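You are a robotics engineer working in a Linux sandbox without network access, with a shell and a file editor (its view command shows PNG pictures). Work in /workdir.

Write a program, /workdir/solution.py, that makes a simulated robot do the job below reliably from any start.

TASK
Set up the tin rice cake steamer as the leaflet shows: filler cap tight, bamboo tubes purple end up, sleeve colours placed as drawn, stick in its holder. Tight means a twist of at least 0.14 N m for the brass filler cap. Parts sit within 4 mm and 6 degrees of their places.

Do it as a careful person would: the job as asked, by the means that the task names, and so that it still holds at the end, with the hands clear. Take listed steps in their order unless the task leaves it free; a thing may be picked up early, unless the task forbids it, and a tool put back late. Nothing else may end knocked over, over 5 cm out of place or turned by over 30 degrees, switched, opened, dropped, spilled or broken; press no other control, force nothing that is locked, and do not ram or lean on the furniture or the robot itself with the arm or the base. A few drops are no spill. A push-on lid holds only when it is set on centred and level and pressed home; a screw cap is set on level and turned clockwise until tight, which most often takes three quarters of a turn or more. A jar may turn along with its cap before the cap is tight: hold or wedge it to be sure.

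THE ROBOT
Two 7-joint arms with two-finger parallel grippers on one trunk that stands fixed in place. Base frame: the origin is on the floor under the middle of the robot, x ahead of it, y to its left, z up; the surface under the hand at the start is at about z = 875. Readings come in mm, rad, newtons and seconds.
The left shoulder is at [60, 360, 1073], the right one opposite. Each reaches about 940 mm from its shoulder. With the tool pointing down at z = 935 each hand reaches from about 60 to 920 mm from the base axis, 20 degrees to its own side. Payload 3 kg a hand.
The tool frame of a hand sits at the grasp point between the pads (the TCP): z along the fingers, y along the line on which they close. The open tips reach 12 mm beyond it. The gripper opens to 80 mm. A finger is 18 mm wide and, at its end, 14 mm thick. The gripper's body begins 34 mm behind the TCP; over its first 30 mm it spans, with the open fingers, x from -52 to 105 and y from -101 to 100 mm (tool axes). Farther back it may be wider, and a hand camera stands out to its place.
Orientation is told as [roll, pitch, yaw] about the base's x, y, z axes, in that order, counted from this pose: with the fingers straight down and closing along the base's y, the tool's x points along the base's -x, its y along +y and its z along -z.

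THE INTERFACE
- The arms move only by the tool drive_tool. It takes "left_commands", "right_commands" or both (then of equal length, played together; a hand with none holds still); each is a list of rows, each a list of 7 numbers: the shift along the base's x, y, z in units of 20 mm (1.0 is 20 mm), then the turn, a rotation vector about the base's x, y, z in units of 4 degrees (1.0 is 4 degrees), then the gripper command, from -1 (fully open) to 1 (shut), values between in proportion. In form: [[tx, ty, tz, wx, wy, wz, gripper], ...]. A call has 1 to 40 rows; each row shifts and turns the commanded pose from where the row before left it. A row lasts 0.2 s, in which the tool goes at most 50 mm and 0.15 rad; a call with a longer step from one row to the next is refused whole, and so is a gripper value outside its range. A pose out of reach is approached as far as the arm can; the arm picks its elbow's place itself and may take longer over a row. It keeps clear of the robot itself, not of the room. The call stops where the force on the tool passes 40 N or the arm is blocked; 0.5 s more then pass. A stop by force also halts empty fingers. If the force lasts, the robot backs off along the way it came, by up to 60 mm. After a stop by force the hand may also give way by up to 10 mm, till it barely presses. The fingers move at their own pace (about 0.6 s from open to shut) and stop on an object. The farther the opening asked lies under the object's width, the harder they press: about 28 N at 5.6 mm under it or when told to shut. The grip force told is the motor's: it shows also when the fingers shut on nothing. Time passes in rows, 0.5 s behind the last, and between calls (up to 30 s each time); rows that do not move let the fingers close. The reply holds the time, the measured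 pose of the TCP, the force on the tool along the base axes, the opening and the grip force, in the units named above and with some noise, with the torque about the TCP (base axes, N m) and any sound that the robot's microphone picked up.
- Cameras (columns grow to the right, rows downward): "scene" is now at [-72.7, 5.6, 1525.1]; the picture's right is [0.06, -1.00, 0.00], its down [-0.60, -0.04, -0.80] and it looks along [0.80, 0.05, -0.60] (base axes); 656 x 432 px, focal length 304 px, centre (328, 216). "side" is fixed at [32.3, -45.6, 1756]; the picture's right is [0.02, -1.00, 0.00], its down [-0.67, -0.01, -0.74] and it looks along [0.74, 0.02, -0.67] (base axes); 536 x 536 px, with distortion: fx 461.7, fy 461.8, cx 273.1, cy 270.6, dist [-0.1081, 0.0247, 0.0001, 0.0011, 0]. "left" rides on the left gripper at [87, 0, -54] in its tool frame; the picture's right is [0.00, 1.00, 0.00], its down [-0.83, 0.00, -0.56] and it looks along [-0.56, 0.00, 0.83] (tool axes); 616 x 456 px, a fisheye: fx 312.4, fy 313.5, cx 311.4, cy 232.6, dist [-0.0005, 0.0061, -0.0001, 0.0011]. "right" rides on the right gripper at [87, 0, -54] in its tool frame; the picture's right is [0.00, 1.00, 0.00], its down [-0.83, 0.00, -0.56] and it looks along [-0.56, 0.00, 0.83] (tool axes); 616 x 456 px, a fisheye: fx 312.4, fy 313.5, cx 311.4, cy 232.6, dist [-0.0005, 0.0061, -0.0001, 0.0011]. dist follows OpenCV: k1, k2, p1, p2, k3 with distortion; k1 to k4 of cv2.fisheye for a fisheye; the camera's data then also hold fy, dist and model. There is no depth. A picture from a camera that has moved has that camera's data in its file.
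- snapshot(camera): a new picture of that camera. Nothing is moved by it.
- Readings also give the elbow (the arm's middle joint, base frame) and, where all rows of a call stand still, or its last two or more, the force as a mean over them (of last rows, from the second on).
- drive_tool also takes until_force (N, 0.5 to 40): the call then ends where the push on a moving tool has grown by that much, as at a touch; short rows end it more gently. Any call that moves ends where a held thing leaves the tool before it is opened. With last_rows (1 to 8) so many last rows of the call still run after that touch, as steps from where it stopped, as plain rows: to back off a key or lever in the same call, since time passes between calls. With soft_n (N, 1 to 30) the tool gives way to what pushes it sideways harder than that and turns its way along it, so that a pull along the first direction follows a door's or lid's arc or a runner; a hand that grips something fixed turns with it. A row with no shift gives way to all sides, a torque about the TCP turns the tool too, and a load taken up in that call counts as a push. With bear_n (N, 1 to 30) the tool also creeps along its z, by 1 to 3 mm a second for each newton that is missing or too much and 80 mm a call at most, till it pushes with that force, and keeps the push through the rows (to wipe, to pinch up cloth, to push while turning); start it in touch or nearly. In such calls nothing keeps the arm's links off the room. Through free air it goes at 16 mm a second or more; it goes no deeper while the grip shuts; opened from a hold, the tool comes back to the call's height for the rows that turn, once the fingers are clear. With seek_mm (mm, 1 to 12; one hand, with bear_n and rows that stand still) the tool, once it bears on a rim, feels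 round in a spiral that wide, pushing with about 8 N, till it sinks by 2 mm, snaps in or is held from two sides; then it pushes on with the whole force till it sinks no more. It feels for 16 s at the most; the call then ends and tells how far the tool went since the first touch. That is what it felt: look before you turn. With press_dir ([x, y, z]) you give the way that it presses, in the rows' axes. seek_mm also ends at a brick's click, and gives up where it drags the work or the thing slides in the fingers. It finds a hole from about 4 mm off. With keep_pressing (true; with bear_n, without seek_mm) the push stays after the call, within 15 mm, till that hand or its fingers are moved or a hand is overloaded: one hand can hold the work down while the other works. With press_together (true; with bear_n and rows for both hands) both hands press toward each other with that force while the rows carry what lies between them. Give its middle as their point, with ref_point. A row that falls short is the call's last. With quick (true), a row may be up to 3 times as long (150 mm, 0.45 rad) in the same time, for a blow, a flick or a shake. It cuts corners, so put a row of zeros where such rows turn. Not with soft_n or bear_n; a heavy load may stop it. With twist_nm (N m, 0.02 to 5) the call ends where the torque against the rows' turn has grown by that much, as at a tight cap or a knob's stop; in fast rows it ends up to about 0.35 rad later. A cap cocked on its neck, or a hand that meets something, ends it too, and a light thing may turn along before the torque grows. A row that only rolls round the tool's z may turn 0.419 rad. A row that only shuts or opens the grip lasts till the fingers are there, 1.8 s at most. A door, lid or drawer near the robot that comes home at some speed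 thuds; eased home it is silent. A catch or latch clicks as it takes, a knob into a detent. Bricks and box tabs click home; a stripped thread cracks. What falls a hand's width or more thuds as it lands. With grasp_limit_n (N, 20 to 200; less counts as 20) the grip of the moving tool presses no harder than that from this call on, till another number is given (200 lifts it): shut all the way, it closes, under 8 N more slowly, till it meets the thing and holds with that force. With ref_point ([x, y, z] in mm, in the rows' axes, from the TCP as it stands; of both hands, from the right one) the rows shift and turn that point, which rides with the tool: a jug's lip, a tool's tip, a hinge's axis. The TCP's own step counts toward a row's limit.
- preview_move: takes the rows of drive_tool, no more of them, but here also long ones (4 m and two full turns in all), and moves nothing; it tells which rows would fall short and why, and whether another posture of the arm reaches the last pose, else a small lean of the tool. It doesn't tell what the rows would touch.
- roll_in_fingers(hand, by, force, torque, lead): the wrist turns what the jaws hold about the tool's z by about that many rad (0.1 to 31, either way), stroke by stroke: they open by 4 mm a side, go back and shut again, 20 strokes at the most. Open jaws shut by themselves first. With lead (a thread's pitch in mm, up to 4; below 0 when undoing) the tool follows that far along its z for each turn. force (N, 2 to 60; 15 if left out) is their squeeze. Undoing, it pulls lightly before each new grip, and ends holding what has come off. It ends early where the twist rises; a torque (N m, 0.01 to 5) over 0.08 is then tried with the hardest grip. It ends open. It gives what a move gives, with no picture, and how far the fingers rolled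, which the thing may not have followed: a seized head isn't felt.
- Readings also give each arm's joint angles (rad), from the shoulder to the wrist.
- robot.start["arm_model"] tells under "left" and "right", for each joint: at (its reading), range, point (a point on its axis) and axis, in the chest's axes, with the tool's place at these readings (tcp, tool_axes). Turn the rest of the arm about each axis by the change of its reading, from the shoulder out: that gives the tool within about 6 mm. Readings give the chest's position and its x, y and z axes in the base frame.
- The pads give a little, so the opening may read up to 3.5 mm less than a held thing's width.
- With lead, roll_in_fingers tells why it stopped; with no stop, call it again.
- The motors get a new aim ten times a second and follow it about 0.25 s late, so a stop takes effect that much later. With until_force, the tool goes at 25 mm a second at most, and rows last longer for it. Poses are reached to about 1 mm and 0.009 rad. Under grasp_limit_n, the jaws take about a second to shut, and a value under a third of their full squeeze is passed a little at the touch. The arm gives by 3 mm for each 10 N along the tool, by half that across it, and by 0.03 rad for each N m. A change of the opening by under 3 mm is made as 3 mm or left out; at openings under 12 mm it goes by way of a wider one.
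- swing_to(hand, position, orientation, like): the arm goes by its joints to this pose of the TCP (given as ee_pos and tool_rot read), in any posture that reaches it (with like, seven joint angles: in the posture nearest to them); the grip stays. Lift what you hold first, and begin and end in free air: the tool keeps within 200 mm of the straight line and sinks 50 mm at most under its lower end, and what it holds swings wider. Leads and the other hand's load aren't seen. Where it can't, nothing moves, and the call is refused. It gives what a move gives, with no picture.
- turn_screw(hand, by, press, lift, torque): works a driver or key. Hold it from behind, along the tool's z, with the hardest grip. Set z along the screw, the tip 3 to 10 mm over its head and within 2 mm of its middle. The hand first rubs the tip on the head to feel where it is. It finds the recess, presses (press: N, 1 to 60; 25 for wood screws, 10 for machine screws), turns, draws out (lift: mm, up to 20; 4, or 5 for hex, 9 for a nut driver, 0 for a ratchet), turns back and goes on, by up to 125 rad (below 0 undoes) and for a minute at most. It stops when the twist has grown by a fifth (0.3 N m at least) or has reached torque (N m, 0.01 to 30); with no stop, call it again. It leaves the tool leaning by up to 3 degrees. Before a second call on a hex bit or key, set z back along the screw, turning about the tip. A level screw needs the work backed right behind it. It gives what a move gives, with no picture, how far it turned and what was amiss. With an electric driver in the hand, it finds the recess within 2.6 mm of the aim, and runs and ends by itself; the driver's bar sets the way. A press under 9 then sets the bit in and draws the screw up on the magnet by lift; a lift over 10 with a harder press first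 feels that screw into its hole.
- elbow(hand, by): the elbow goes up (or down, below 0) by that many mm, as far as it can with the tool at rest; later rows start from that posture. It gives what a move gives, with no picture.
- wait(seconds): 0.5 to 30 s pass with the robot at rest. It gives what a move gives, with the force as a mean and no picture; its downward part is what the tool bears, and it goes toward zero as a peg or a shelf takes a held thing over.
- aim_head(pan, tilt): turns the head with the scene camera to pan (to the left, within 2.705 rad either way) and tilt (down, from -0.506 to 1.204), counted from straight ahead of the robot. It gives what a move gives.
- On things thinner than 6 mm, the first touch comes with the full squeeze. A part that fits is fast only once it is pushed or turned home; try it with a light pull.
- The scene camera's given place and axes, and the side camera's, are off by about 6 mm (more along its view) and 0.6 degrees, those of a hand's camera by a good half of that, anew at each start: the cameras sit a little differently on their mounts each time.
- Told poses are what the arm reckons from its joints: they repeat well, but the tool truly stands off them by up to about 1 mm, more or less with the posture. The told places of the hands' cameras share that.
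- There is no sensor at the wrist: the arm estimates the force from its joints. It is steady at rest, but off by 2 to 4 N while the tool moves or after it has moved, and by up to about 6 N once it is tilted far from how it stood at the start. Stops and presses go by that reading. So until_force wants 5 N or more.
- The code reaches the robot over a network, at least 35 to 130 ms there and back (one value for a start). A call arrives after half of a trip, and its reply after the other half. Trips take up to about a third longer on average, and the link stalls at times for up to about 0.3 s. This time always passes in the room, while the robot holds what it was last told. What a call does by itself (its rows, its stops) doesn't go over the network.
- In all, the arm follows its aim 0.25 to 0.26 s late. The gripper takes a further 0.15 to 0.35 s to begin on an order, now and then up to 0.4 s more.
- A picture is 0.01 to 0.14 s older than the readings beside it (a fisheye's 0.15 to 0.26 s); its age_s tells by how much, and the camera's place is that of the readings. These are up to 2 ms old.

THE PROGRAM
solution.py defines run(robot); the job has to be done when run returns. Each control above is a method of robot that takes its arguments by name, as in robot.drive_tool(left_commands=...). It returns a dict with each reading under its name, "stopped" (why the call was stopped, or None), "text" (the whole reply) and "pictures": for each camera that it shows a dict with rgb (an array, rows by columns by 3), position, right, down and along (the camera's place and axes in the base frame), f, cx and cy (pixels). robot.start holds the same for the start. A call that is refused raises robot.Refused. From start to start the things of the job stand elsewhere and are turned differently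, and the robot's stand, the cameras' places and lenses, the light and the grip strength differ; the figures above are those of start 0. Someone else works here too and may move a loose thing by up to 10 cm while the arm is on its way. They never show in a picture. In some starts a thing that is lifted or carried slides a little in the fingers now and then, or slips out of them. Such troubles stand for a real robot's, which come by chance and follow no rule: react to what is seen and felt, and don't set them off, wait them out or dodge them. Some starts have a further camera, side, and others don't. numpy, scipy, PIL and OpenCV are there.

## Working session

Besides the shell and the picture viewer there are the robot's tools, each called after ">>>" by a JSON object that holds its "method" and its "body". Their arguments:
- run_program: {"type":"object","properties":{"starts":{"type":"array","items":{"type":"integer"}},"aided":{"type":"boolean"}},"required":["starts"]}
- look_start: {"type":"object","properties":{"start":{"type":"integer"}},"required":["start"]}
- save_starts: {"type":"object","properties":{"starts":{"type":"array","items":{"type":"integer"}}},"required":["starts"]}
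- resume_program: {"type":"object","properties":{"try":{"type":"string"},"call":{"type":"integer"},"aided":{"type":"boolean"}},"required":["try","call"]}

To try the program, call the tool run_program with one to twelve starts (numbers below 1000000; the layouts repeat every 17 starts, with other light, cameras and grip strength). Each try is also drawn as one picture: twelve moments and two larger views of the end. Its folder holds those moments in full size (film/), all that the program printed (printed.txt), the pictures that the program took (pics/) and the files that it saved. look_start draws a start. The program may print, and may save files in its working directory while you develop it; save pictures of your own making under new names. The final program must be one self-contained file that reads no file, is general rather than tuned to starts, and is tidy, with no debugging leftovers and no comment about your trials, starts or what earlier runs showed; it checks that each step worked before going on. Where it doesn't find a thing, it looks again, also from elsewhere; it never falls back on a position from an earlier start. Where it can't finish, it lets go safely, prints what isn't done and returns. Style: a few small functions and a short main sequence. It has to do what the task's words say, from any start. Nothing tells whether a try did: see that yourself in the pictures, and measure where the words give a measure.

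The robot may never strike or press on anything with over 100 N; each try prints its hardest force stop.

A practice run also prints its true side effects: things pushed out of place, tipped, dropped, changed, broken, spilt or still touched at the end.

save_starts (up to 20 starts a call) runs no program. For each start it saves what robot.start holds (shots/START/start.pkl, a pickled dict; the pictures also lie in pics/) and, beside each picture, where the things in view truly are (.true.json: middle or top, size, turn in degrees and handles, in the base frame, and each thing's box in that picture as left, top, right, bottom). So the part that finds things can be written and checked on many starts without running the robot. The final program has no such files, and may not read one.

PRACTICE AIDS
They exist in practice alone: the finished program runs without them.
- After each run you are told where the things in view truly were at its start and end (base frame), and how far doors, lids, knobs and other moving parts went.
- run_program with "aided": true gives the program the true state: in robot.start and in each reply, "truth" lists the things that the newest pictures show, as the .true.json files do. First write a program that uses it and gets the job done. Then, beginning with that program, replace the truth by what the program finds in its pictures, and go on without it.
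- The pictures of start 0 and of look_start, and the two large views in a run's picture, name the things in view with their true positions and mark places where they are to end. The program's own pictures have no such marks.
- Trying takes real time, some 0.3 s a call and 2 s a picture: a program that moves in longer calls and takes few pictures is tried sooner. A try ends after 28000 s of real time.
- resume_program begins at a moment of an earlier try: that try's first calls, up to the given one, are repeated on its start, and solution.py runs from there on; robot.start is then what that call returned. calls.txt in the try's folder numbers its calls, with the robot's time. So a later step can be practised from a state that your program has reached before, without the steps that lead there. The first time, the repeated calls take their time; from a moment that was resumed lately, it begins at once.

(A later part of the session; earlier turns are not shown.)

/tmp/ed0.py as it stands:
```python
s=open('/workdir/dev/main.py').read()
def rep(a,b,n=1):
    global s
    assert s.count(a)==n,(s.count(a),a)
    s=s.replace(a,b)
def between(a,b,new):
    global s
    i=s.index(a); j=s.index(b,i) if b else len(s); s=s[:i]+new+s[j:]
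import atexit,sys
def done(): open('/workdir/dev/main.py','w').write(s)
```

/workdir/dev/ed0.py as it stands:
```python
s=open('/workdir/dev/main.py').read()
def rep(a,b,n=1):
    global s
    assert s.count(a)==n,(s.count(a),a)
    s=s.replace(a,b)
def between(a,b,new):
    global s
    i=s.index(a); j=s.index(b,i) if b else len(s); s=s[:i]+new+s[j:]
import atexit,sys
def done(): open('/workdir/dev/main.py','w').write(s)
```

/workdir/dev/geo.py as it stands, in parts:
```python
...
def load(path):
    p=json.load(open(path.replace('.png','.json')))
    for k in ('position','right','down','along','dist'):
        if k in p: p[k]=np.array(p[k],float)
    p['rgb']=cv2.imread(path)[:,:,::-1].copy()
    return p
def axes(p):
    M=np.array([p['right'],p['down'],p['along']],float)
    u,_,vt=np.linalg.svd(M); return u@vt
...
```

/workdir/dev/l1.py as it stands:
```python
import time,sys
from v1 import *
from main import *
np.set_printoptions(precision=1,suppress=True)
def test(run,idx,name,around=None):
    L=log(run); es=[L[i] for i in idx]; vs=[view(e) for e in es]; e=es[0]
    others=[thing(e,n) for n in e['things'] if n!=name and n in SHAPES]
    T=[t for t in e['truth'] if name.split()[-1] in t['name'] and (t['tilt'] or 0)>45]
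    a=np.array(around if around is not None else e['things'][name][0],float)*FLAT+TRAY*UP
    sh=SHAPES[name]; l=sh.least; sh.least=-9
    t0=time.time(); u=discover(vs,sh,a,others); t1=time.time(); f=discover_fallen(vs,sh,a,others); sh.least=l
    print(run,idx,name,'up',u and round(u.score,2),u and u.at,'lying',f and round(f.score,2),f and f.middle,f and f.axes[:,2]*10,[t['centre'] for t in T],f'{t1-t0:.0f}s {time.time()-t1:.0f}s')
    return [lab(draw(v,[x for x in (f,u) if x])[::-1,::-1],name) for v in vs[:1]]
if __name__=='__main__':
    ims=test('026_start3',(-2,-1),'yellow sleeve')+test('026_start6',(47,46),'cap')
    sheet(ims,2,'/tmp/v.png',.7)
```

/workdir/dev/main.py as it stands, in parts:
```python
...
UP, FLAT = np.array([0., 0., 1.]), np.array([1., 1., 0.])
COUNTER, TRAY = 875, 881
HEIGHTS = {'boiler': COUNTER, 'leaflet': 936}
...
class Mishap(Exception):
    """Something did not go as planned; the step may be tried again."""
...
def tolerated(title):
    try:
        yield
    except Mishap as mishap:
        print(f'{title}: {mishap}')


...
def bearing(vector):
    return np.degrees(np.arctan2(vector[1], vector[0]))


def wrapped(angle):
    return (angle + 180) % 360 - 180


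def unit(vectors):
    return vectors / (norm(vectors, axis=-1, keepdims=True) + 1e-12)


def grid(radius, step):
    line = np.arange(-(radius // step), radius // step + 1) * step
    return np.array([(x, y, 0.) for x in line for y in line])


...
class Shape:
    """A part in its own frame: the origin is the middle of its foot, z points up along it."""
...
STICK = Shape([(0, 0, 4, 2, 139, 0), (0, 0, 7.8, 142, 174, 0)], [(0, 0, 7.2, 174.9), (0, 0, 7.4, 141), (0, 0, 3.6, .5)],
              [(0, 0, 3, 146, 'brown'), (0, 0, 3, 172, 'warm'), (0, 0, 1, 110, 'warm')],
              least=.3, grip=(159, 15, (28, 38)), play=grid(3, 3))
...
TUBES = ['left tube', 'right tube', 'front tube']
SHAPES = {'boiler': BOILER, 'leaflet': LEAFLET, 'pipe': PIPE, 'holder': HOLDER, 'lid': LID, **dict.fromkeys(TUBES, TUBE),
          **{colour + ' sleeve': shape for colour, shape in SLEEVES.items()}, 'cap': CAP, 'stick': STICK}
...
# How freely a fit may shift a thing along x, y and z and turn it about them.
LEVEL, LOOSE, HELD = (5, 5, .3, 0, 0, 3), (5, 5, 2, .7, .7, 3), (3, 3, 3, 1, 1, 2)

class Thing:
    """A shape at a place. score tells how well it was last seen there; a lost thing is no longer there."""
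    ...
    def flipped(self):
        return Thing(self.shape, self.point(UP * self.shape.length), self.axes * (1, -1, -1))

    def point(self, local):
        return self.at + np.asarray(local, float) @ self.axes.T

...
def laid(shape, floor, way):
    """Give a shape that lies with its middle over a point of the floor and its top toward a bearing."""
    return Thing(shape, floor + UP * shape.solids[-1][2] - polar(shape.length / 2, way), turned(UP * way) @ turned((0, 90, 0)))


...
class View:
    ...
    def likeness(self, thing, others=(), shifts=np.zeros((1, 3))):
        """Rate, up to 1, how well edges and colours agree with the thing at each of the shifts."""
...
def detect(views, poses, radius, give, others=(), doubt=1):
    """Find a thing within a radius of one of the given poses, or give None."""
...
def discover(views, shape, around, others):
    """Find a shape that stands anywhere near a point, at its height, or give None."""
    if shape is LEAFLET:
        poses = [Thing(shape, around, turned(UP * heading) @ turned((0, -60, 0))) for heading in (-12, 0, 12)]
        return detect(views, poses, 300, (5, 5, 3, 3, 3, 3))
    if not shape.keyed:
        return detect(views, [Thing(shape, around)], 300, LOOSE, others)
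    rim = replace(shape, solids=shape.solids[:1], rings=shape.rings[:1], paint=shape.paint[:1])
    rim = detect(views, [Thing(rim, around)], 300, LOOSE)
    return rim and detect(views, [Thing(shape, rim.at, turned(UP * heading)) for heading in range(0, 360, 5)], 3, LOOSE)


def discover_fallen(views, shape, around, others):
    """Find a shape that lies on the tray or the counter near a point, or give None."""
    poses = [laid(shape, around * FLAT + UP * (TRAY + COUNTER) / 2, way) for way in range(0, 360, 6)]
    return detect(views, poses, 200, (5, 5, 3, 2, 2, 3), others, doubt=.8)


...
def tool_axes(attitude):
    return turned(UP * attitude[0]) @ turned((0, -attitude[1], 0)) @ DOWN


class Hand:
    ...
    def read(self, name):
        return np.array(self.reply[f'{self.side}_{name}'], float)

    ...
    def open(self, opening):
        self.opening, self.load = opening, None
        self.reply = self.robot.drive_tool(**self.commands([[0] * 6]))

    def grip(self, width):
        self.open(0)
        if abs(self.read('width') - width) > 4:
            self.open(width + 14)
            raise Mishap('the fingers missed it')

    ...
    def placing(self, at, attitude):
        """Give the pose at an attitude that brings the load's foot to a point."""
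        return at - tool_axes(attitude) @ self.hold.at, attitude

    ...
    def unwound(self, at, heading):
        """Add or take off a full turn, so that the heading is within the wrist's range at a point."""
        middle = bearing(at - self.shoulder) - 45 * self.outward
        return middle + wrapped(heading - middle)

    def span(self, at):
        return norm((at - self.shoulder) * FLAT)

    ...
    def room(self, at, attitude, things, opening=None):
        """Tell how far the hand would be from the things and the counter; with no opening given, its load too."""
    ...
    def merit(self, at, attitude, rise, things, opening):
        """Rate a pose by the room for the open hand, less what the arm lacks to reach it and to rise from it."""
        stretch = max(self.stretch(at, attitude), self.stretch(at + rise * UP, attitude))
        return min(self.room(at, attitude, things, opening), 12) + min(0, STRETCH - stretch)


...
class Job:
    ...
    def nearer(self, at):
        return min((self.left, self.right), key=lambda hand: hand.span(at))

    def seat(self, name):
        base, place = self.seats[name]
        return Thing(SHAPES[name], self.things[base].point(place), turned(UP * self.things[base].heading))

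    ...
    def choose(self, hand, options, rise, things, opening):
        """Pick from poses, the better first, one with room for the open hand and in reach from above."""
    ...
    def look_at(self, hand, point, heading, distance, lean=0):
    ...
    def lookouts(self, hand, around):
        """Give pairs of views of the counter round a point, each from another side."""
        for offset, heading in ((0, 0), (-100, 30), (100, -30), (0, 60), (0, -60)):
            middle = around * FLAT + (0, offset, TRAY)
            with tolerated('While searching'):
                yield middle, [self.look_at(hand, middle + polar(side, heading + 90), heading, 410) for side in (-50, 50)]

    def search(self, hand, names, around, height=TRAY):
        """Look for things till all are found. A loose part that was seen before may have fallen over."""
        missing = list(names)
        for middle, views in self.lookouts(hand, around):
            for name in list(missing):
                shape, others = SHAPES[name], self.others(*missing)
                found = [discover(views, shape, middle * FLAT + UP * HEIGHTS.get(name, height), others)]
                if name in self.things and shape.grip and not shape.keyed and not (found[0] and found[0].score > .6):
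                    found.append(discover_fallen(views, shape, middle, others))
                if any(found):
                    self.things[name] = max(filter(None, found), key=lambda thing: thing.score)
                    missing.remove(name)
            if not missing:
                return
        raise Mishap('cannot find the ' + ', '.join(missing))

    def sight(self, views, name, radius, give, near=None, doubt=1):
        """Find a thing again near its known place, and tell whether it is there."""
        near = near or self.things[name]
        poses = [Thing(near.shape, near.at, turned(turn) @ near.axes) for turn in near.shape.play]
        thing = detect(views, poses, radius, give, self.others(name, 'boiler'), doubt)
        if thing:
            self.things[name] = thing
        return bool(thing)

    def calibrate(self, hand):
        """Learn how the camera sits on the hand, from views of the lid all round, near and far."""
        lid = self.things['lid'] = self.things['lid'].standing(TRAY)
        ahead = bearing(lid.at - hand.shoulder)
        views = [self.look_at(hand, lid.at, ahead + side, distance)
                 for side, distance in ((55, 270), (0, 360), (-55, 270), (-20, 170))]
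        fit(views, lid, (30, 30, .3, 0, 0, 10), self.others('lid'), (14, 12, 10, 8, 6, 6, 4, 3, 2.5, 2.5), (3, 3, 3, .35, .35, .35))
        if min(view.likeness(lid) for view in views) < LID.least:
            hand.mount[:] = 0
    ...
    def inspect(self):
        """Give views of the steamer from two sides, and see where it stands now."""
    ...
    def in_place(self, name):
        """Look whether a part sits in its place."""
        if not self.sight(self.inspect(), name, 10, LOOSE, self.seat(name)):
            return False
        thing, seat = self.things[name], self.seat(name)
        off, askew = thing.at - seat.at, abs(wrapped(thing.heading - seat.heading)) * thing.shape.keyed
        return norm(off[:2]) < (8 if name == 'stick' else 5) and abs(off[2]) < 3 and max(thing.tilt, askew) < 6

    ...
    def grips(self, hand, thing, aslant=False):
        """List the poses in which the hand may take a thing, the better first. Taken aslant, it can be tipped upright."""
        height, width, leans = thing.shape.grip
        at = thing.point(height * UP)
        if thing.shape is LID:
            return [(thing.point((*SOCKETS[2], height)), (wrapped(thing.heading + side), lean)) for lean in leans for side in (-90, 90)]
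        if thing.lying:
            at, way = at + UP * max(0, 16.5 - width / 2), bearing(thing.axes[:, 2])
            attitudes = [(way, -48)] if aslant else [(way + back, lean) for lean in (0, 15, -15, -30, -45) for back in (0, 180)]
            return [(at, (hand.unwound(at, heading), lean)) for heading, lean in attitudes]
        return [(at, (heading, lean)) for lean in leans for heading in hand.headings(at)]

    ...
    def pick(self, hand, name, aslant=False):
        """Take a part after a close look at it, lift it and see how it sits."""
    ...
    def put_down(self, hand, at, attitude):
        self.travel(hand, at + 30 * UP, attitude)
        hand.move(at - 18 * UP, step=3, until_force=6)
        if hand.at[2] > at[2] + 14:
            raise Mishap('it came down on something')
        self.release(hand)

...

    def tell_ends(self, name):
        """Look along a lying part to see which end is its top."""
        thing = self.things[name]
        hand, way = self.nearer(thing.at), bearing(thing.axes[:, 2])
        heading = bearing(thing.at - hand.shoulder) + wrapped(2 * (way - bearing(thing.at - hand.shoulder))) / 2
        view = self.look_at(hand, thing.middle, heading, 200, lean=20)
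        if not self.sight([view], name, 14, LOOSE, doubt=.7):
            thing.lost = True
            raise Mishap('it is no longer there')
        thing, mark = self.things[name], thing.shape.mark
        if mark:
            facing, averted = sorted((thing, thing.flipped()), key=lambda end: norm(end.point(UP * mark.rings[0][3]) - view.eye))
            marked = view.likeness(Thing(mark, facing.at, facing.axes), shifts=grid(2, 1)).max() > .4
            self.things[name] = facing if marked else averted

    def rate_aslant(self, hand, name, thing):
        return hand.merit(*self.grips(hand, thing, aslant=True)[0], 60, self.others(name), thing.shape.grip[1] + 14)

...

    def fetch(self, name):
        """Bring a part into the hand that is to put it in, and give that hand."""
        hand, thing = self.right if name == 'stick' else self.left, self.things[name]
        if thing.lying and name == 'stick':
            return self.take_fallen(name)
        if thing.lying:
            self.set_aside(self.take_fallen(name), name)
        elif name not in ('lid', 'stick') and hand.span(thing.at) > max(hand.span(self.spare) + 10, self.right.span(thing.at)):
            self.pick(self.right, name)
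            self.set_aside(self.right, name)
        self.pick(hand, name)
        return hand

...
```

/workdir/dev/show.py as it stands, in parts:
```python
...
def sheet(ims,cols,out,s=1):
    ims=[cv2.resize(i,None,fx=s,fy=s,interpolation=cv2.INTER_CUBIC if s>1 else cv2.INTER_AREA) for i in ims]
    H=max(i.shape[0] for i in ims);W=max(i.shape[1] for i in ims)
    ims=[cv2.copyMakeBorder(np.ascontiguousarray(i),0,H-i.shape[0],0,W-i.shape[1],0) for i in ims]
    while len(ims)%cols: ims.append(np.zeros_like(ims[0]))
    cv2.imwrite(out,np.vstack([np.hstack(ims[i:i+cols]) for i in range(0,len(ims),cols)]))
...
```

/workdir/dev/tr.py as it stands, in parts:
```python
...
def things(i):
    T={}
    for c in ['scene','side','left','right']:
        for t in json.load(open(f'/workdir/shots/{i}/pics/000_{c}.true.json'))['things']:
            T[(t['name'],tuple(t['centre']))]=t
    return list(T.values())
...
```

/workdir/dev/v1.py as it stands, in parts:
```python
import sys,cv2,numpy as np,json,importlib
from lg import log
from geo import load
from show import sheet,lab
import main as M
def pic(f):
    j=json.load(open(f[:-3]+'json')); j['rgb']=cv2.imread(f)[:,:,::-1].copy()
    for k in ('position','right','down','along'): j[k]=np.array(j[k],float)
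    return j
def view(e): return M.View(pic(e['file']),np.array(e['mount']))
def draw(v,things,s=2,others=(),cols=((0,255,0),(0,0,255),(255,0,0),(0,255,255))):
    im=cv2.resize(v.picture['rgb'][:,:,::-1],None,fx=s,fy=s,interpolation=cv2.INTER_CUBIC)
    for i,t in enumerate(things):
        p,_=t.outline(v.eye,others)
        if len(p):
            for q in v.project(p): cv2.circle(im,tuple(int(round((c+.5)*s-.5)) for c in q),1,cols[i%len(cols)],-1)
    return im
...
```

```bash
cd /workdir; cat > /tmp/ed.py <<'E'
exec(open('/workdir/dev/ed0.py').read())
rep("""LEVEL, LOOSE, HELD = (5, 5, .3, 0, 0, 3), (5, 5, 2, .7, .7, 3), (3, 3, 3, 1, 1, 2)""",
"""LEVEL, LOOSE, HELD, FREE = (5, 5, .3, 0, 0, 3), (5, 5, 2, .7, .7, 3), (3, 3, 3, 1, 1, 2), (5, 5, 3, 3, 3, 3)""")
rep("detect(views, poses, 300, (5, 5, 3, 3, 3, 3))","detect(views, poses, 300, FREE)")
rep("detect(views, poses, 200, (5, 5, 3, 2, 2, 3), others","detect(views, poses, 200, FREE, others")
between('''    def search(self''','''    def sight(''','''    def search(self, hand, names, around, height=TRAY):
        """Look for things till all are found. A round part that was seen before may have fallen over since."""
        missing, decoys = list(names), []
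        for middle, views in self.lookouts(hand, around):
            for name in list(missing):
                shape, others = SHAPES[name], self.others(*missing)
                thing = discover(views, shape, middle * FLAT + UP * HEIGHTS.get(name, height), others)
                if name in self.things and shape.grip and not shape.keyed and not (thing and thing.score > .6):
                    fallen = discover_fallen(views, shape, middle, others + decoys)
                    if fallen and not (thing and thing.score > fallen.score):
                        decoys.append(fallen)
                        thing = self.examine(fallen, others) or thing
                if thing:
                    self.things[name] = thing
                    missing.remove(name)
            if not missing:
                return
        raise Mishap('cannot find the ' + ', '.join(missing))

    def examine(self, thing, others):
        """Look closely along a lying part. Give it with its top at the right end, or None if it isn't there."""
        hand, mark = self.nearer(thing.middle), thing.shape.mark
        ahead = bearing(thing.middle - hand.shoulder)
        side = wrapped(2 * (bearing(thing.axes[:, 2]) - ahead)) / 2
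        with tolerated('While looking closely'):
            views = [self.look_at(hand, thing.middle, ahead + turn, 220, lean=20) for turn in (side, side - np.copysign(50, side))]
            thing = detect(views, [thing], 14, FREE, others, doubt=.9)
            if not thing or not mark:
                return thing
            facing, averted = sorted((thing, thing.flipped()), key=lambda end: norm(end.point(UP * mark.rings[0][3]) - views[0].eye))
            return facing if views[0].likeness(Thing(mark, facing.at, facing.axes), shifts=grid(2, 1)).max() > .4 else averted

''')
between('''    def tell_ends(''','''    def rate_aslant(''','')
rep("""        if not self.sight(self.inspect(), name, 10, LOOSE, self.seat(name)):""","""        if not self.sight(self.inspect(), name, 10, LOOSE, self.seat(name), doubt=.7):""")
rep("""            return [(at, (hand.unwound(at, heading), lean)) for heading, lean in attitudes]
""","""            return [(at, (hand.unwound(at, heading), lean)) for heading, lean in attitudes if hand.allows(at, (heading, lean))]
""")
rep('''    def span(self''','''    def allows(self, at, attitude):
        """Tell whether the wrist stays on the shoulder's side of the hand, unless the hand leans little."""
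        return abs(attitude[1]) < 20 or tool_axes(attitude)[:, 2] @ unit((at - self.shoulder) * FLAT) > .6 * np.sin(np.radians(abs(attitude[1])))

    def span(self''')
between('''    def rate_aslant(''','''    def fetch(''','''    def rate_aslant(self, name, thing):
        """Rate how well a lying part can be taken aslant by the hand that is nearer to where the lid lay."""
        hand, opening = self.nearer(self.spare), thing.shape.grip[1] + 14
        return max((hand.merit(*grip, 60, self.others(name), opening) for grip in self.grips(hand, thing, aslant=True)), default=-50)

    def lay_aside(self, name):
        """Carry a lying part to where the lid lay, and lay it so that there is room to take it aslant."""
        hand, shape, others, options = self.nearer(self.things[name].point(UP * SHAPES[name].grip[0])), SHAPES[name], self.others(name), []
        self.pick(hand, name)
        toward = bearing(self.nearer(self.spare).shoulder - self.spare)
        for offset, turn in product(grid(30, 15) * (.5, 1, 0), range(-180, 180, 15)):
            thing = laid(shape, self.spare + offset, toward + turn)
            heading = hand.unwound(thing.at, hand.attitude[0] + toward + turn - bearing(hand.load.axes[:, 2]))
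            pose = hand.placing(thing.at, (heading, hand.attitude[1]))
            if hand.allows(*pose) and hand.room(*pose, others) > 2:
                options.append((self.rate_aslant(name, thing) - .02 * (norm(offset) + abs(turn)), pose))
        options = [pose for _, pose in sorted(options, key=lambda option: -option[0])]
        self.put_down(hand, *self.choose(hand, options, 50, others, shape.grip[1] + 12))
        thing = self.things[name]
        found = self.examine(laid(shape, thing.middle * FLAT + TRAY * UP, bearing(thing.axes[:, 2])), others)
        if not found:
            thing.lost = True
            raise Mishap('it has rolled away')
        self.things[name] = found

    def take_fallen(self, name):
        """Take a fallen part so that it can be tipped upright, and give the hand that holds it."""
        for _ in range(4):
            if norm(self.things[name].middle - self.spare) < 70 and self.rate_aslant(name, self.things[name]) > 2:
                self.pick(self.nearer(self.spare), name, aslant=True)
                return self.nearer(self.spare)
            self.lay_aside(name)
        raise Mishap('there is no room to stand it up')

''')
done()
E
python3 /tmp/ed.py; cat > dev/l3.py <<'E'
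from l1 import *
def rack(e):
    th=[thing(log(e['run'])[12],n) for n in (*TUBES,'stick')]; holes=[t.at[:2] for t in th]
    return holes
import l1
L=log('031_start12'); ims=[]
for i in (181,187):
    es=L[i:i+2]; vs=[view(e) for e in es]; e=es[0]
    holes=rack(e); line=np.linspace(holes[0] + 10 * unit(holes[0] - holes[-1]), holes[-1], 8)
    others=[thing(e,n) for n in e['things'] if n!='stick' and n in SHAPES]+[Thing(Shape([(*at, 26, 0, 28, 0) for at in holes], bulk=[(*at, 32, 0, 28, 0) for at in line]),TRAY*UP)]
    for k in range(2):
        f=discover_fallen(vs,STICK,np.array(e['things']['stick'][0]),others)
        if not f: break
        print(i,f.score,f.middle,f.axes[:,2]); others.append(f); ims.append(lab(draw(vs[0],[f])[::-1,::-1],str(i)))
sheet(ims,2,'/tmp/v.png',.6)
E
dev/py dev/l3.py
```

```text
181 0.44197903168543906 [ 784.7 -231.6  888.7] [-0.2 -1.   0. ]
181 0.28222973672295315 [735.5 -78.8 886.4] [-0.1 -1.   0. ]
187 0.48958593536174494 [ 675.7 -349.8  882.6] [ 1.   0.1 -0. ]
187 0.3575736929503681 [ 807.4 -348.   884. ] [-1.   0.1 -0. ]
```

View /tmp/v.png

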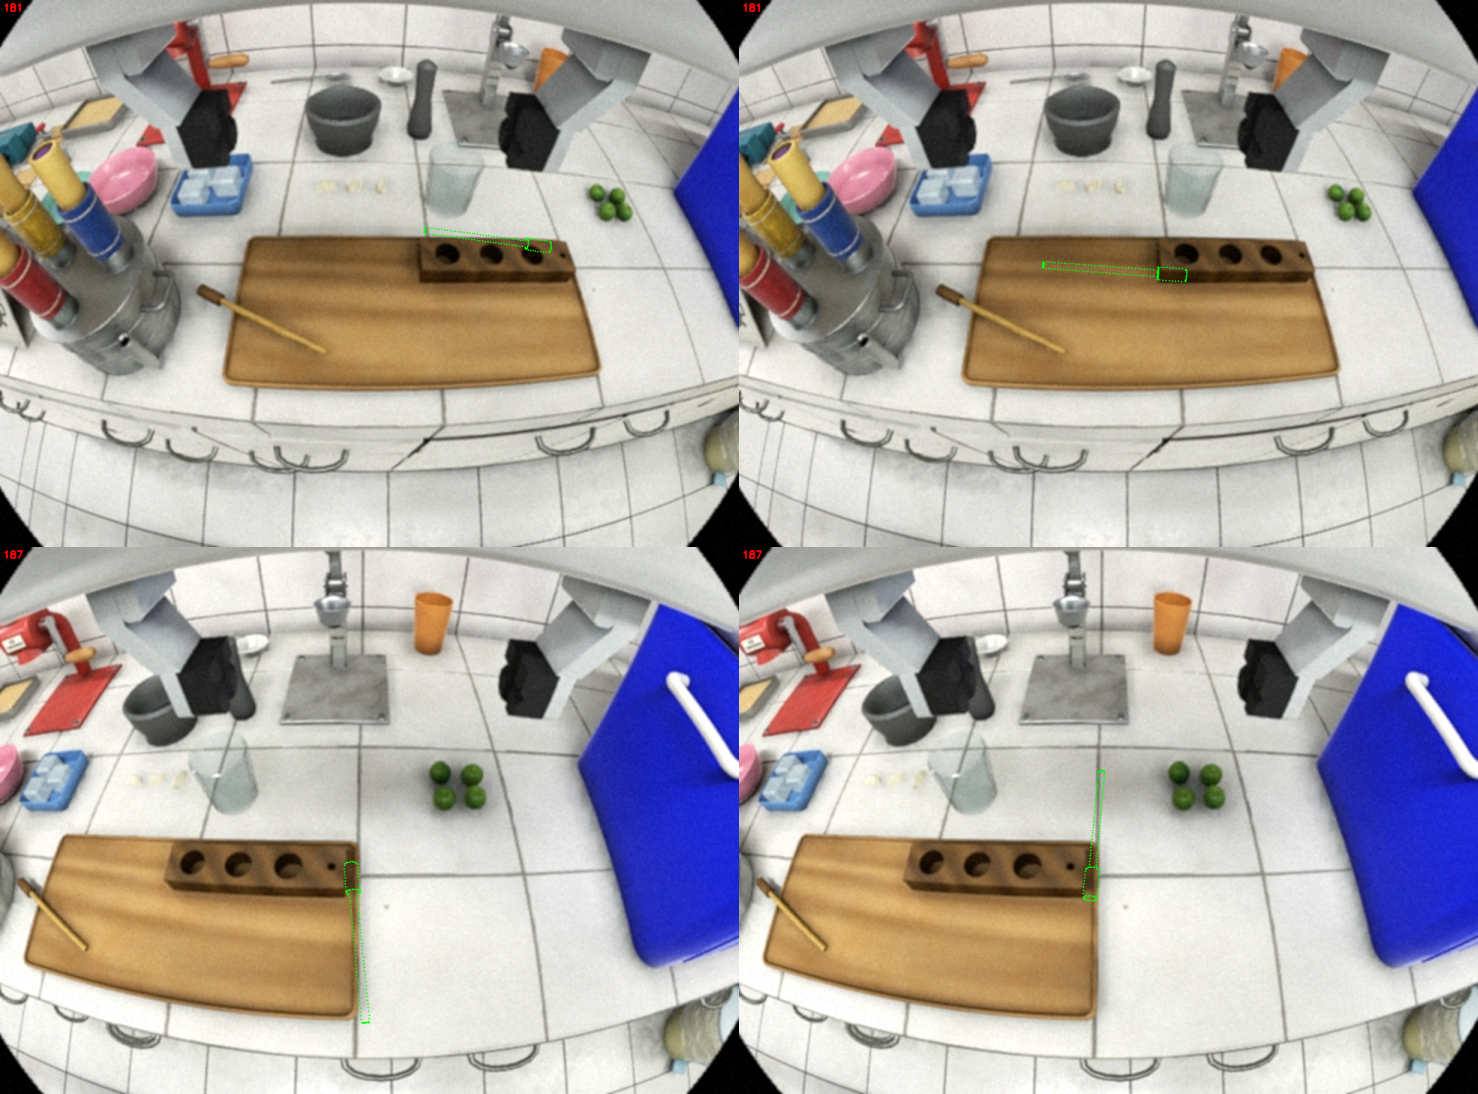

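```bash
cd /workdir; wc -l dev/main.py; sed -n 1,330p dev/main.py
```

```text
948 dev/main.py
"""Set up the rice cake steamer as its leaflet shows: lid, filler cap, tubes, sleeves, stick.

Parts are found by matching models made of circles and cylinders to the hand cameras' pictures.
The right hand passes parts to the left one by way of the spot that the lid leaves free on the tray.
Lengths are in mm and angles in degrees. A hand's attitude is its (heading, forward lean).
"""
from contextlib import contextmanager, suppress
from dataclasses import dataclass, replace
from itertools import product

import cv2
import numpy as np
from numpy.linalg import norm
from scipy.spatial.transform import Rotation

UP, FLAT = np.array([0., 0., 1.]), np.array([1., 1., 0.])
COUNTER, TRAY = 875, 881
HEIGHTS = {'boiler': COUNTER, 'leaflet': 936}
TIGHT = .14                 # N m
TRIES = 8


class Mishap(Exception):
    """Something did not go as planned; the step may be tried again."""


@contextmanager
def tolerated(title):
    try:
        yield
    except Mishap as mishap:
        print(f'{title}: {mishap}')


def polar(radius, angle):
    angle = np.radians(angle)
    return radius * np.stack([np.cos(angle), np.sin(angle), 0 * angle], -1)


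def turned(vector):
    return Rotation.from_rotvec(np.asarray(vector, float), degrees=True).as_matrix()


def turn_between(old, new):
    return Rotation.from_matrix(new @ old.T).as_rotvec(degrees=True)


def bearing(vector):
    return np.degrees(np.arctan2(vector[1], vector[0]))


def wrapped(angle):
    return (angle + 180) % 360 - 180


def unit(vectors):
    return vectors / (norm(vectors, axis=-1, keepdims=True) + 1e-12)


def grid(radius, step):
    line = np.arange(-(radius // step), radius // step + 1) * step
    return np.array([(x, y, 0.) for x in line for y in line])


def box(*sides, step):
    lines = [np.linspace(low, high, int((high - low) / step) + 2) for low, high in sides]
    return np.array(list(product(*lines)))


# ---------------------------------------------------------------- the parts

@dataclass(eq=False)
class Shape:
    """A part in its own frame: the origin is the middle of its foot, z points up along it."""
    solids: list = ()       # cylinders: x, y, radius, bottom, top, radius of the bore
    rings: list = ()        # circles that show as edges: x, y, radius, z
    paint: list = ()        # circles that show in a colour: x, y, radius, z, colour
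    bulk: list = ()         # more cylinders, only to keep clear of
    matt: bool = True       # whether the sides of the cylinders show as edges
    keyed: bool = False     # whether its heading matters
    least: float = .42      # the likeness from which it counts as seen
    grip: tuple = ()        # height of the grip, width there, leans of the hand
    play: list = ((0, 0, 0),)   # turns by which it may be off its known pose
    mark: object = None     # a shape that shows at one of its ends only

    @property
    def length(self):
        return self.solids[0][3] + self.solids[-1][4]


SOCKETS = [polar(50, angle)[:2] for angle in (65, -65, 180)]
PIPE_AT, HOLDER_AT = polar(55, 0)[:2], polar(96.5, -130)[:2]
SCALE = .415                # of the leaflet's view from above
SWIVEL = [UP * angle for angle in (0, -6, 6)]

BOILER = Shape([(0, 0, 79.5, 0, 105, 77.5), (*PIPE_AT, 8.7, 20, 118, 0), (*HOLDER_AT, 8.2, 25, 83, 0)],
               [(0, 0, 76.7, 105.8), (0, 0, 79.9, 105), (*PIPE_AT, 5.5, 120), (*HOLDER_AT, 5.7, 84)],
               [(0, 0, 76, 85, 'tin'), (*PIPE_AT, 3, 105, 'warm')],
               [(0, y, 30, 0, 93, 0) for y in (-90, 90)], keyed=True, play=SWIVEL)
PIPE = Shape([(0, 0, 8.7, -11, -3, 0)], [(0, 0, 5.5, 0)], [(0, 0, 7, -2, 'warm')])
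HOLDER = Shape([(0, 0, 8.2, -59, -1, 0)], [(0, 0, 5.7, 0)], [(0, 0, 2, 0, 'dark')], matt=False)
LID = Shape([(0, 0, 82.6, 8.5, 10, 0)] + [(*at, 19, 10, 34, 18) for at in SOCKETS],
            [(0, 0, 82.6, 10.1), (*PIPE_AT, 9.9, 10.3)]
            + [(*at, *ring) for at in SOCKETS for ring in ((15.9, 32.3), (19.2, 33.3), (4.7, 10.6))],
            [(0, 0, 74, 10, 'tin')], [(0, 0, 77, 0, 10, 0)], matt=False, keyed=True, play=SWIVEL,
            grip=(26, 39, (10, 20)))
CAP = Shape([(0, 0, 15.9, 1, 31, 0)], [(0, 0, 15.5, 31.8), (0, 0, 15.7, .8)], [(0, 0, 9, 20, 'brass')],
            grip=(27, 31, (12, 0, 24)), mark=Shape(rings=[(0, 0, 10, 0)]))
TUBE = Shape([(0, 0, 15, 2, 148, 11)], [(0, 0, 13.7, 150.1), (0, 0, 11, 150.2), (0, 0, 14.8, 1)],
             [(0, 0, 5, 145, 'purple'), (0, 0, 12.5, 148, 'warm'), (0, 0, 8, 60, 'warm')],
             grip=(132, 30, (20, 30)), mark=Shape([], [(0, 0, 11, 150)], [(0, 0, 4, 146, 'purple')]))
SLEEVES = {colour: Shape([(0, 0, 20.5, 1, 70, 18.5)],
                         [(0, 0, 20.4, 69.8), (0, 0, 15.7, 68.5), (0, 0, 20.5, 61), (0, 0, 20.8, 9.7), (0, 0, 20.4, .8)],
                         [(0, 0, 18.8, 68, colour)], grip=(64, 40, (20, 30))) for colour in ('red', 'blue', 'yellow')}
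STICK = Shape([(0, 0, 4, 2, 139, 0), (0, 0, 7.8, 142, 174, 0)], [(0, 0, 7.2, 174.9), (0, 0, 7.4, 141), (0, 0, 3.6, .5)],
              [(0, 0, 3, 146, 'brown'), (0, 0, 3, 172, 'warm'), (0, 0, 1, 110, 'warm')],
              least=.3, grip=(159, 15, (28, 38)), play=grid(3, 3))
LEAFLET = Shape([], [(0, 0, 34.5, 0), (*SCALE * PIPE_AT, 6.7, 0)] + [(*SCALE * at, 8.7, 0) for at in SOCKETS],
                [(*SCALE * PIPE_AT, 3, 0, 'warm')] + [(*SCALE * at, 1.5, 0, 'purple') for at in SOCKETS],
                [(x, y, 35, -120, 0, 0) for x in range(-40, 215, 35) for y in range(-30, 200, 55)], least=.3)
TUBES = ['left tube', 'right tube', 'front tube']
SHAPES = {'boiler': BOILER, 'leaflet': LEAFLET, 'pipe': PIPE, 'holder': HOLDER, 'lid': LID, **dict.fromkeys(TUBES, TUBE),
          **{colour + ' sleeve': shape for colour, shape in SLEEVES.items()}, 'cap': CAP, 'stick': STICK}
PARTS = [name for name, shape in SHAPES.items() if shape.grip]

# The least and the most hue, saturation and brightness; white has the brightness 1.
COLOURS = {'tin': ((-30, 0, 0), (330, .3, 9)), 'dark': ((-30, 0, 0), (330, 1, .35)), 'warm': ((20, .35, 0), (50, 1, 9)),
           'brass': ((32, .62, .12), (50, 1, 9)), 'brown': ((18, .4, 0), (40, 1, .4)),
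           'purple': ((255, .22, 0), (330, 1, 9)), 'yellow': ((33, .4, 0), (55, 1, 9)),
           'red': ((-25, .25, 0), (15, 1, 9)), 'blue': ((200, .2, 0), (250, 1, 9))}

# How freely a fit may shift a thing along x, y and z and turn it about them.
LEVEL, LOOSE, HELD, FREE = (5, 5, .3, 0, 0, 3), (5, 5, 2, .7, .7, 3), (3, 3, 3, 1, 1, 2), (5, 5, 3, 3, 3, 3)


class Thing:
    """A shape at a place. score tells how well it was last seen there; a lost thing is no longer there."""

    def __init__(self, shape, at, axes=np.eye(3)):
        self.shape, self.at, self.axes = shape, np.array(at, float), axes
        self.score, self.lost = 0, False

    @property
    def heading(self):
        return bearing(self.axes[:, 0])

    @property
    def tilt(self):
        return np.degrees(np.arccos(np.clip(self.axes[2, 2], -1, 1)))

    @property
    def lying(self):
        return self.tilt > 45

    @property
    def middle(self):
        return self.point(UP * self.shape.length / 2)

    def standing(self, height):
        return Thing(self.shape, self.at * FLAT + height * UP, turned(UP * self.heading))

    def flipped(self):
        return Thing(self.shape, self.point(UP * self.shape.length), self.axes * (1, -1, -1))

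    def point(self, local):
        return self.at + np.asarray(local, float) @ self.axes.T

    def local(self, points):
        return (points - self.at) @ self.axes

    def distance(self, points):
        x, y, radius, bottom, top, _ = np.array([*self.shape.solids, *self.shape.bulk]).T
        u, v, w = self.local(points).T[..., None]
        return np.maximum(np.hypot(u - x, v - y) - radius, np.maximum(w - top, bottom - w)).min()

    def hides(self, points, eye):
        """Tell for each point whether this thing is in its way to the eye."""
        points = self.local(points)
        rays, hidden = unit(self.local(eye) - points) + 1e-9, np.zeros(len(points), bool)
        for x, y, radius, bottom, top, bore in self.shape.solids:
            off, flat = points[:, :2] - (x, y), (rays[:, :2] ** 2).sum(1)
            nearest = -(off * rays[:, :2]).sum(1) / flat
            miss = (off ** 2).sum(1) - flat * nearest ** 2
            half = np.sqrt(np.maximum((radius - .4) ** 2 - miss, 0) / flat)
            ends = np.sort((np.array([[bottom + .3], [top - .3]]) - points[:, 2]) / rays[:, 2], 0)
            enters, leaves = np.maximum(nearest - half, ends[0]).clip(0), np.minimum(nearest + half, ends[1])
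            hidden |= (enters < leaves) & (miss + flat * np.maximum(nearest - enters, leaves - nearest) ** 2 > bore ** 2)
        return hidden

    def outline(self, eye, others=(), gap=2.5):
        """Give points on the edges that the eye can see, and the way that the edge runs at each."""
        points, ways = [], []
        for x, y, radius, z in self.shape.rings:
            angles = np.linspace(0, 360, int(25 * radius ** .5 / gap), endpoint=False)
            points.append((x, y, z) + polar(radius, angles))
            ways.append(polar(1, angles + 90))
        for (x, y, radius, bottom, top, _), side in product(self.shape.solids if self.shape.matt else (), (-1, 1)):
            sight = self.local(eye)[:2] - (x, y)
            if norm(sight) > radius:
                heights = np.arange(bottom + 2, top - 1, 1.5 * gap)[:, None]
                angle = bearing(sight) + side * np.degrees(np.arccos(radius / norm(sight)))
                points.append((x, y, 0) + polar(radius, angle) + heights * UP)
                ways.append(0 * heights + UP)
        points, ways = self.point(np.vstack(points)), np.vstack(ways) @ self.axes.T
        seen = ~np.any([thing.hides(points, eye) for thing in (self, *others)], 0)
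        return points[seen], ways[seen]


def laid(shape, floor, way):
    """Give a shape that lies with its middle over a point of the floor and its top toward a bearing."""
    return Thing(shape, floor + UP * shape.solids[-1][2] - polar(shape.length / 2, way), turned(UP * way) @ turned((0, 90, 0)))


# ---------------------------------------------------------------- seeing

def sample(image, pixels, outside=0):
    return cv2.remap(image, pixels.astype(np.float32), None, cv2.INTER_LINEAR, borderValue=outside)


class View:
    """A hand camera's picture. mount is the shift and turn by which the camera sits off its told place."""

    def __init__(self, picture, mount):
        self.picture, self.mount = picture, mount
        self.told = Rotation.from_matrix([picture[axis] for axis in ('right', 'down', 'along')]).as_matrix()
        rgb = picture['rgb'].astype(np.float32)
        white = rgb[rgb.min(2) >= np.percentile(rgb.min(2), 70)].mean(0)
        self.rgb = cv2.GaussianBlur(rgb / white, (0, 0), .7)
        across, down = (cv2.Sobel(self.rgb, -1, *order, scale=1 / 8) for order in ((1, 0), (0, 1)))
        grain = np.dstack([(across ** 2 - down ** 2).sum(2), 2 * (across * down).sum(2)])
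        self.grain = cv2.GaussianBlur(grain / ((across ** 2 + down ** 2).sum(2, keepdims=True) + .02 ** 2), (0, 0), 1)
        hsv = cv2.cvtColor(self.rgb, cv2.COLOR_RGB2HSV)
        hsv[..., 0] = (hsv[..., 0] + 30) % 360 - 30
        self.masks = {colour: cv2.inRange(hsv, *bounds) for colour, bounds in COLOURS.items()}

    @property
    def eye(self):
        return self.picture['position'] + self.mount[:3] @ self.told

    def project(self, points):
        lens, ahead = self.picture, (points - self.eye) @ (self.told.T @ turned(self.mount[3:]))
        aside = np.hypot(ahead[..., 0], ahead[..., 1]) + 1e-9
        angle = np.arctan2(aside, ahead[..., 2])
        scale = angle * np.polyval([*lens['dist'][::-1], 1], angle ** 2) / aside
        return ahead[..., :2] * scale[..., None] * (lens['f'], lens['fy']) + (lens['cx'], lens['cy'])

    def shows(self, pixels):
        return ((pixels > 4) & (pixels < np.array(self.rgb.shape[1::-1]) - 5)).all(-1)

    def normals(self, points, ways):
        return unit(self.project(points + .1 * ways) - self.project(points))[:, ::-1] * (1, -1)

    def edges(self, pixels, normals, reach):
        """Tell how far along each normal the best edge lies, and how plain it is."""
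        steps = np.arange(-reach - .5, reach + .6, .5)
        line = sample(self.rgb, pixels[:, None] + steps[:, None] * normals[:, None])
        slope, steps = norm(line[:, 2:] - line[:, :-2], axis=2), steps[2:-2]
        before, here, after = slope[:, :-2], slope[:, 1:-1], slope[:, 2:]
        peaks = (here > before) * (here >= after) * np.sqrt(here) * np.exp(-(steps / reach) ** 2)
        best = np.arange(len(pixels)), peaks.argmax(1)
        shift = steps[best[1]] + .25 * (before - after)[best] / np.minimum((before - 2 * here + after)[best], -1e-9)
        found = (peaks[best] > 0) & self.shows(pixels)
        return found * shift, found * here[best] ** 2 / (here[best] ** 2 + .04 ** 2)

    def misfit(self, thing, others, reach):
        """Give for each point of the outline: how it follows the thing and the mount, its miss, its weight."""
        points, ways = thing.outline(self.eye, others)
        if not len(points):
            return np.zeros((0, 14))
        pixels, normals = self.project(points), self.normals(points, ways)
        slope = np.stack([((self.project(points + step) - pixels) * normals).sum(1) * 10 for step in .1 * np.eye(3)], 1)
        return np.column_stack([slope, np.radians(np.cross(points - thing.at, slope)), -slope @ self.told.T,
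                                -np.radians(np.cross(points - self.eye, slope)) @ self.told.T,
                                *self.edges(pixels, normals, reach)])

    def likeness(self, thing, others=(), shifts=np.zeros((1, 3))):
        """Rate, up to 1, how well edges and colours agree with the thing at each of the shifts."""
        points, ways = thing.outline(self.eye, others, gap=4)
        if not len(points):
            return np.zeros(len(shifts))
        x, y = self.normals(points, ways).T
        score = (sample(self.grain, self.project(points + shifts[:, None])) * np.c_[x * x - y * y, 2 * x * y]).sum((1, 2))
        whole = len(thing.outline(self.eye, gap=4)[0] if others else points)
        score /= max(self.shows(self.project(points)).sum(), .4 * whole)
        for x, y, radius, z, colour in thing.shape.paint:
            if colour != 'purple' or unit(thing.local(self.eye) - (x, y, z))[2] > .3:
                points = thing.point((x, y, z) + polar(radius, np.arange(0, 360, 30))) + shifts[:, None]
                score *= np.minimum(1, .2 + sample(self.masks[colour], self.project(points), 255).mean(1) / 200)
        return score


def fit(views, thing, give, others=(), reaches=(6, 4, 3, 2.5, 2.5), mount_give=(0,) * 6):
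    """Move the thing, and with mount_give the camera too, till its outline lies on the pictures' edges."""
    give, total = np.r_[give, mount_give], np.zeros(12)
    for reach in reaches:
        table = np.vstack([view.misfit(thing, others, reach) for view in views])
        rows, misses, step = table[:, :12] * give, table[:, 12], np.zeros(12)
        for scale in np.linspace(1, .25, 6) * reach:
            weighted = rows.T * table[:, 13] / (2 + 2 * ((misses - rows @ step) / scale) ** 2) ** 2
            step = np.linalg.solve(weighted @ rows + np.eye(12), weighted @ misses - total)
        total += step
        step *= give
        thing.at, thing.axes = thing.at + step[:3], turned(step[3:6]) @ thing.axes
        views[0].mount += step[6:]


def detect(views, poses, radius, give, others=(), doubt=1):
    """Find a thing within a radius of one of the given poses, or give None."""
    shape, shifts, guesses, wide = poses[0].shape, grid(min(radius, 25), 2), [], radius > 25

    def free(thing):
        return not wide or all(other.distance(thing.middle[None]) > 8 for other in others)

    for pose, cell in product(poses, grid(radius + 24, 50)):
        thing = Thing(shape, pose.at + cell, pose.axes)
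        if views[0].shows(views[0].project(thing.point(UP * shape.rings[0][3]))):
            thing.at += shifts[views[0].likeness(thing, () if wide else others, shifts).argmax()]
            if free(thing):
                guesses.append((sum(view.likeness(thing)[0] for view in views), thing))
    guesses = [thing for _, thing in sorted(guesses, key=lambda guess: -guess[0])[:12]]
    for thing in guesses:
        fit(views, thing, give, others)
        thing.score = np.mean([view.likeness(thing, others) for view in views]) * free(thing)
    return max((thing for thing in guesses if thing.score >= shape.least * doubt), key=lambda thing: thing.score, default=None)


def discover(views, shape, around, others):
    """Find a shape that stands anywhere near a point, at its height, or give None."""
    if shape is LEAFLET:
        poses = [Thing(shape, around, turned(UP * heading) @ turned((0, -60, 0))) for heading in (-12, 0, 12)]
```

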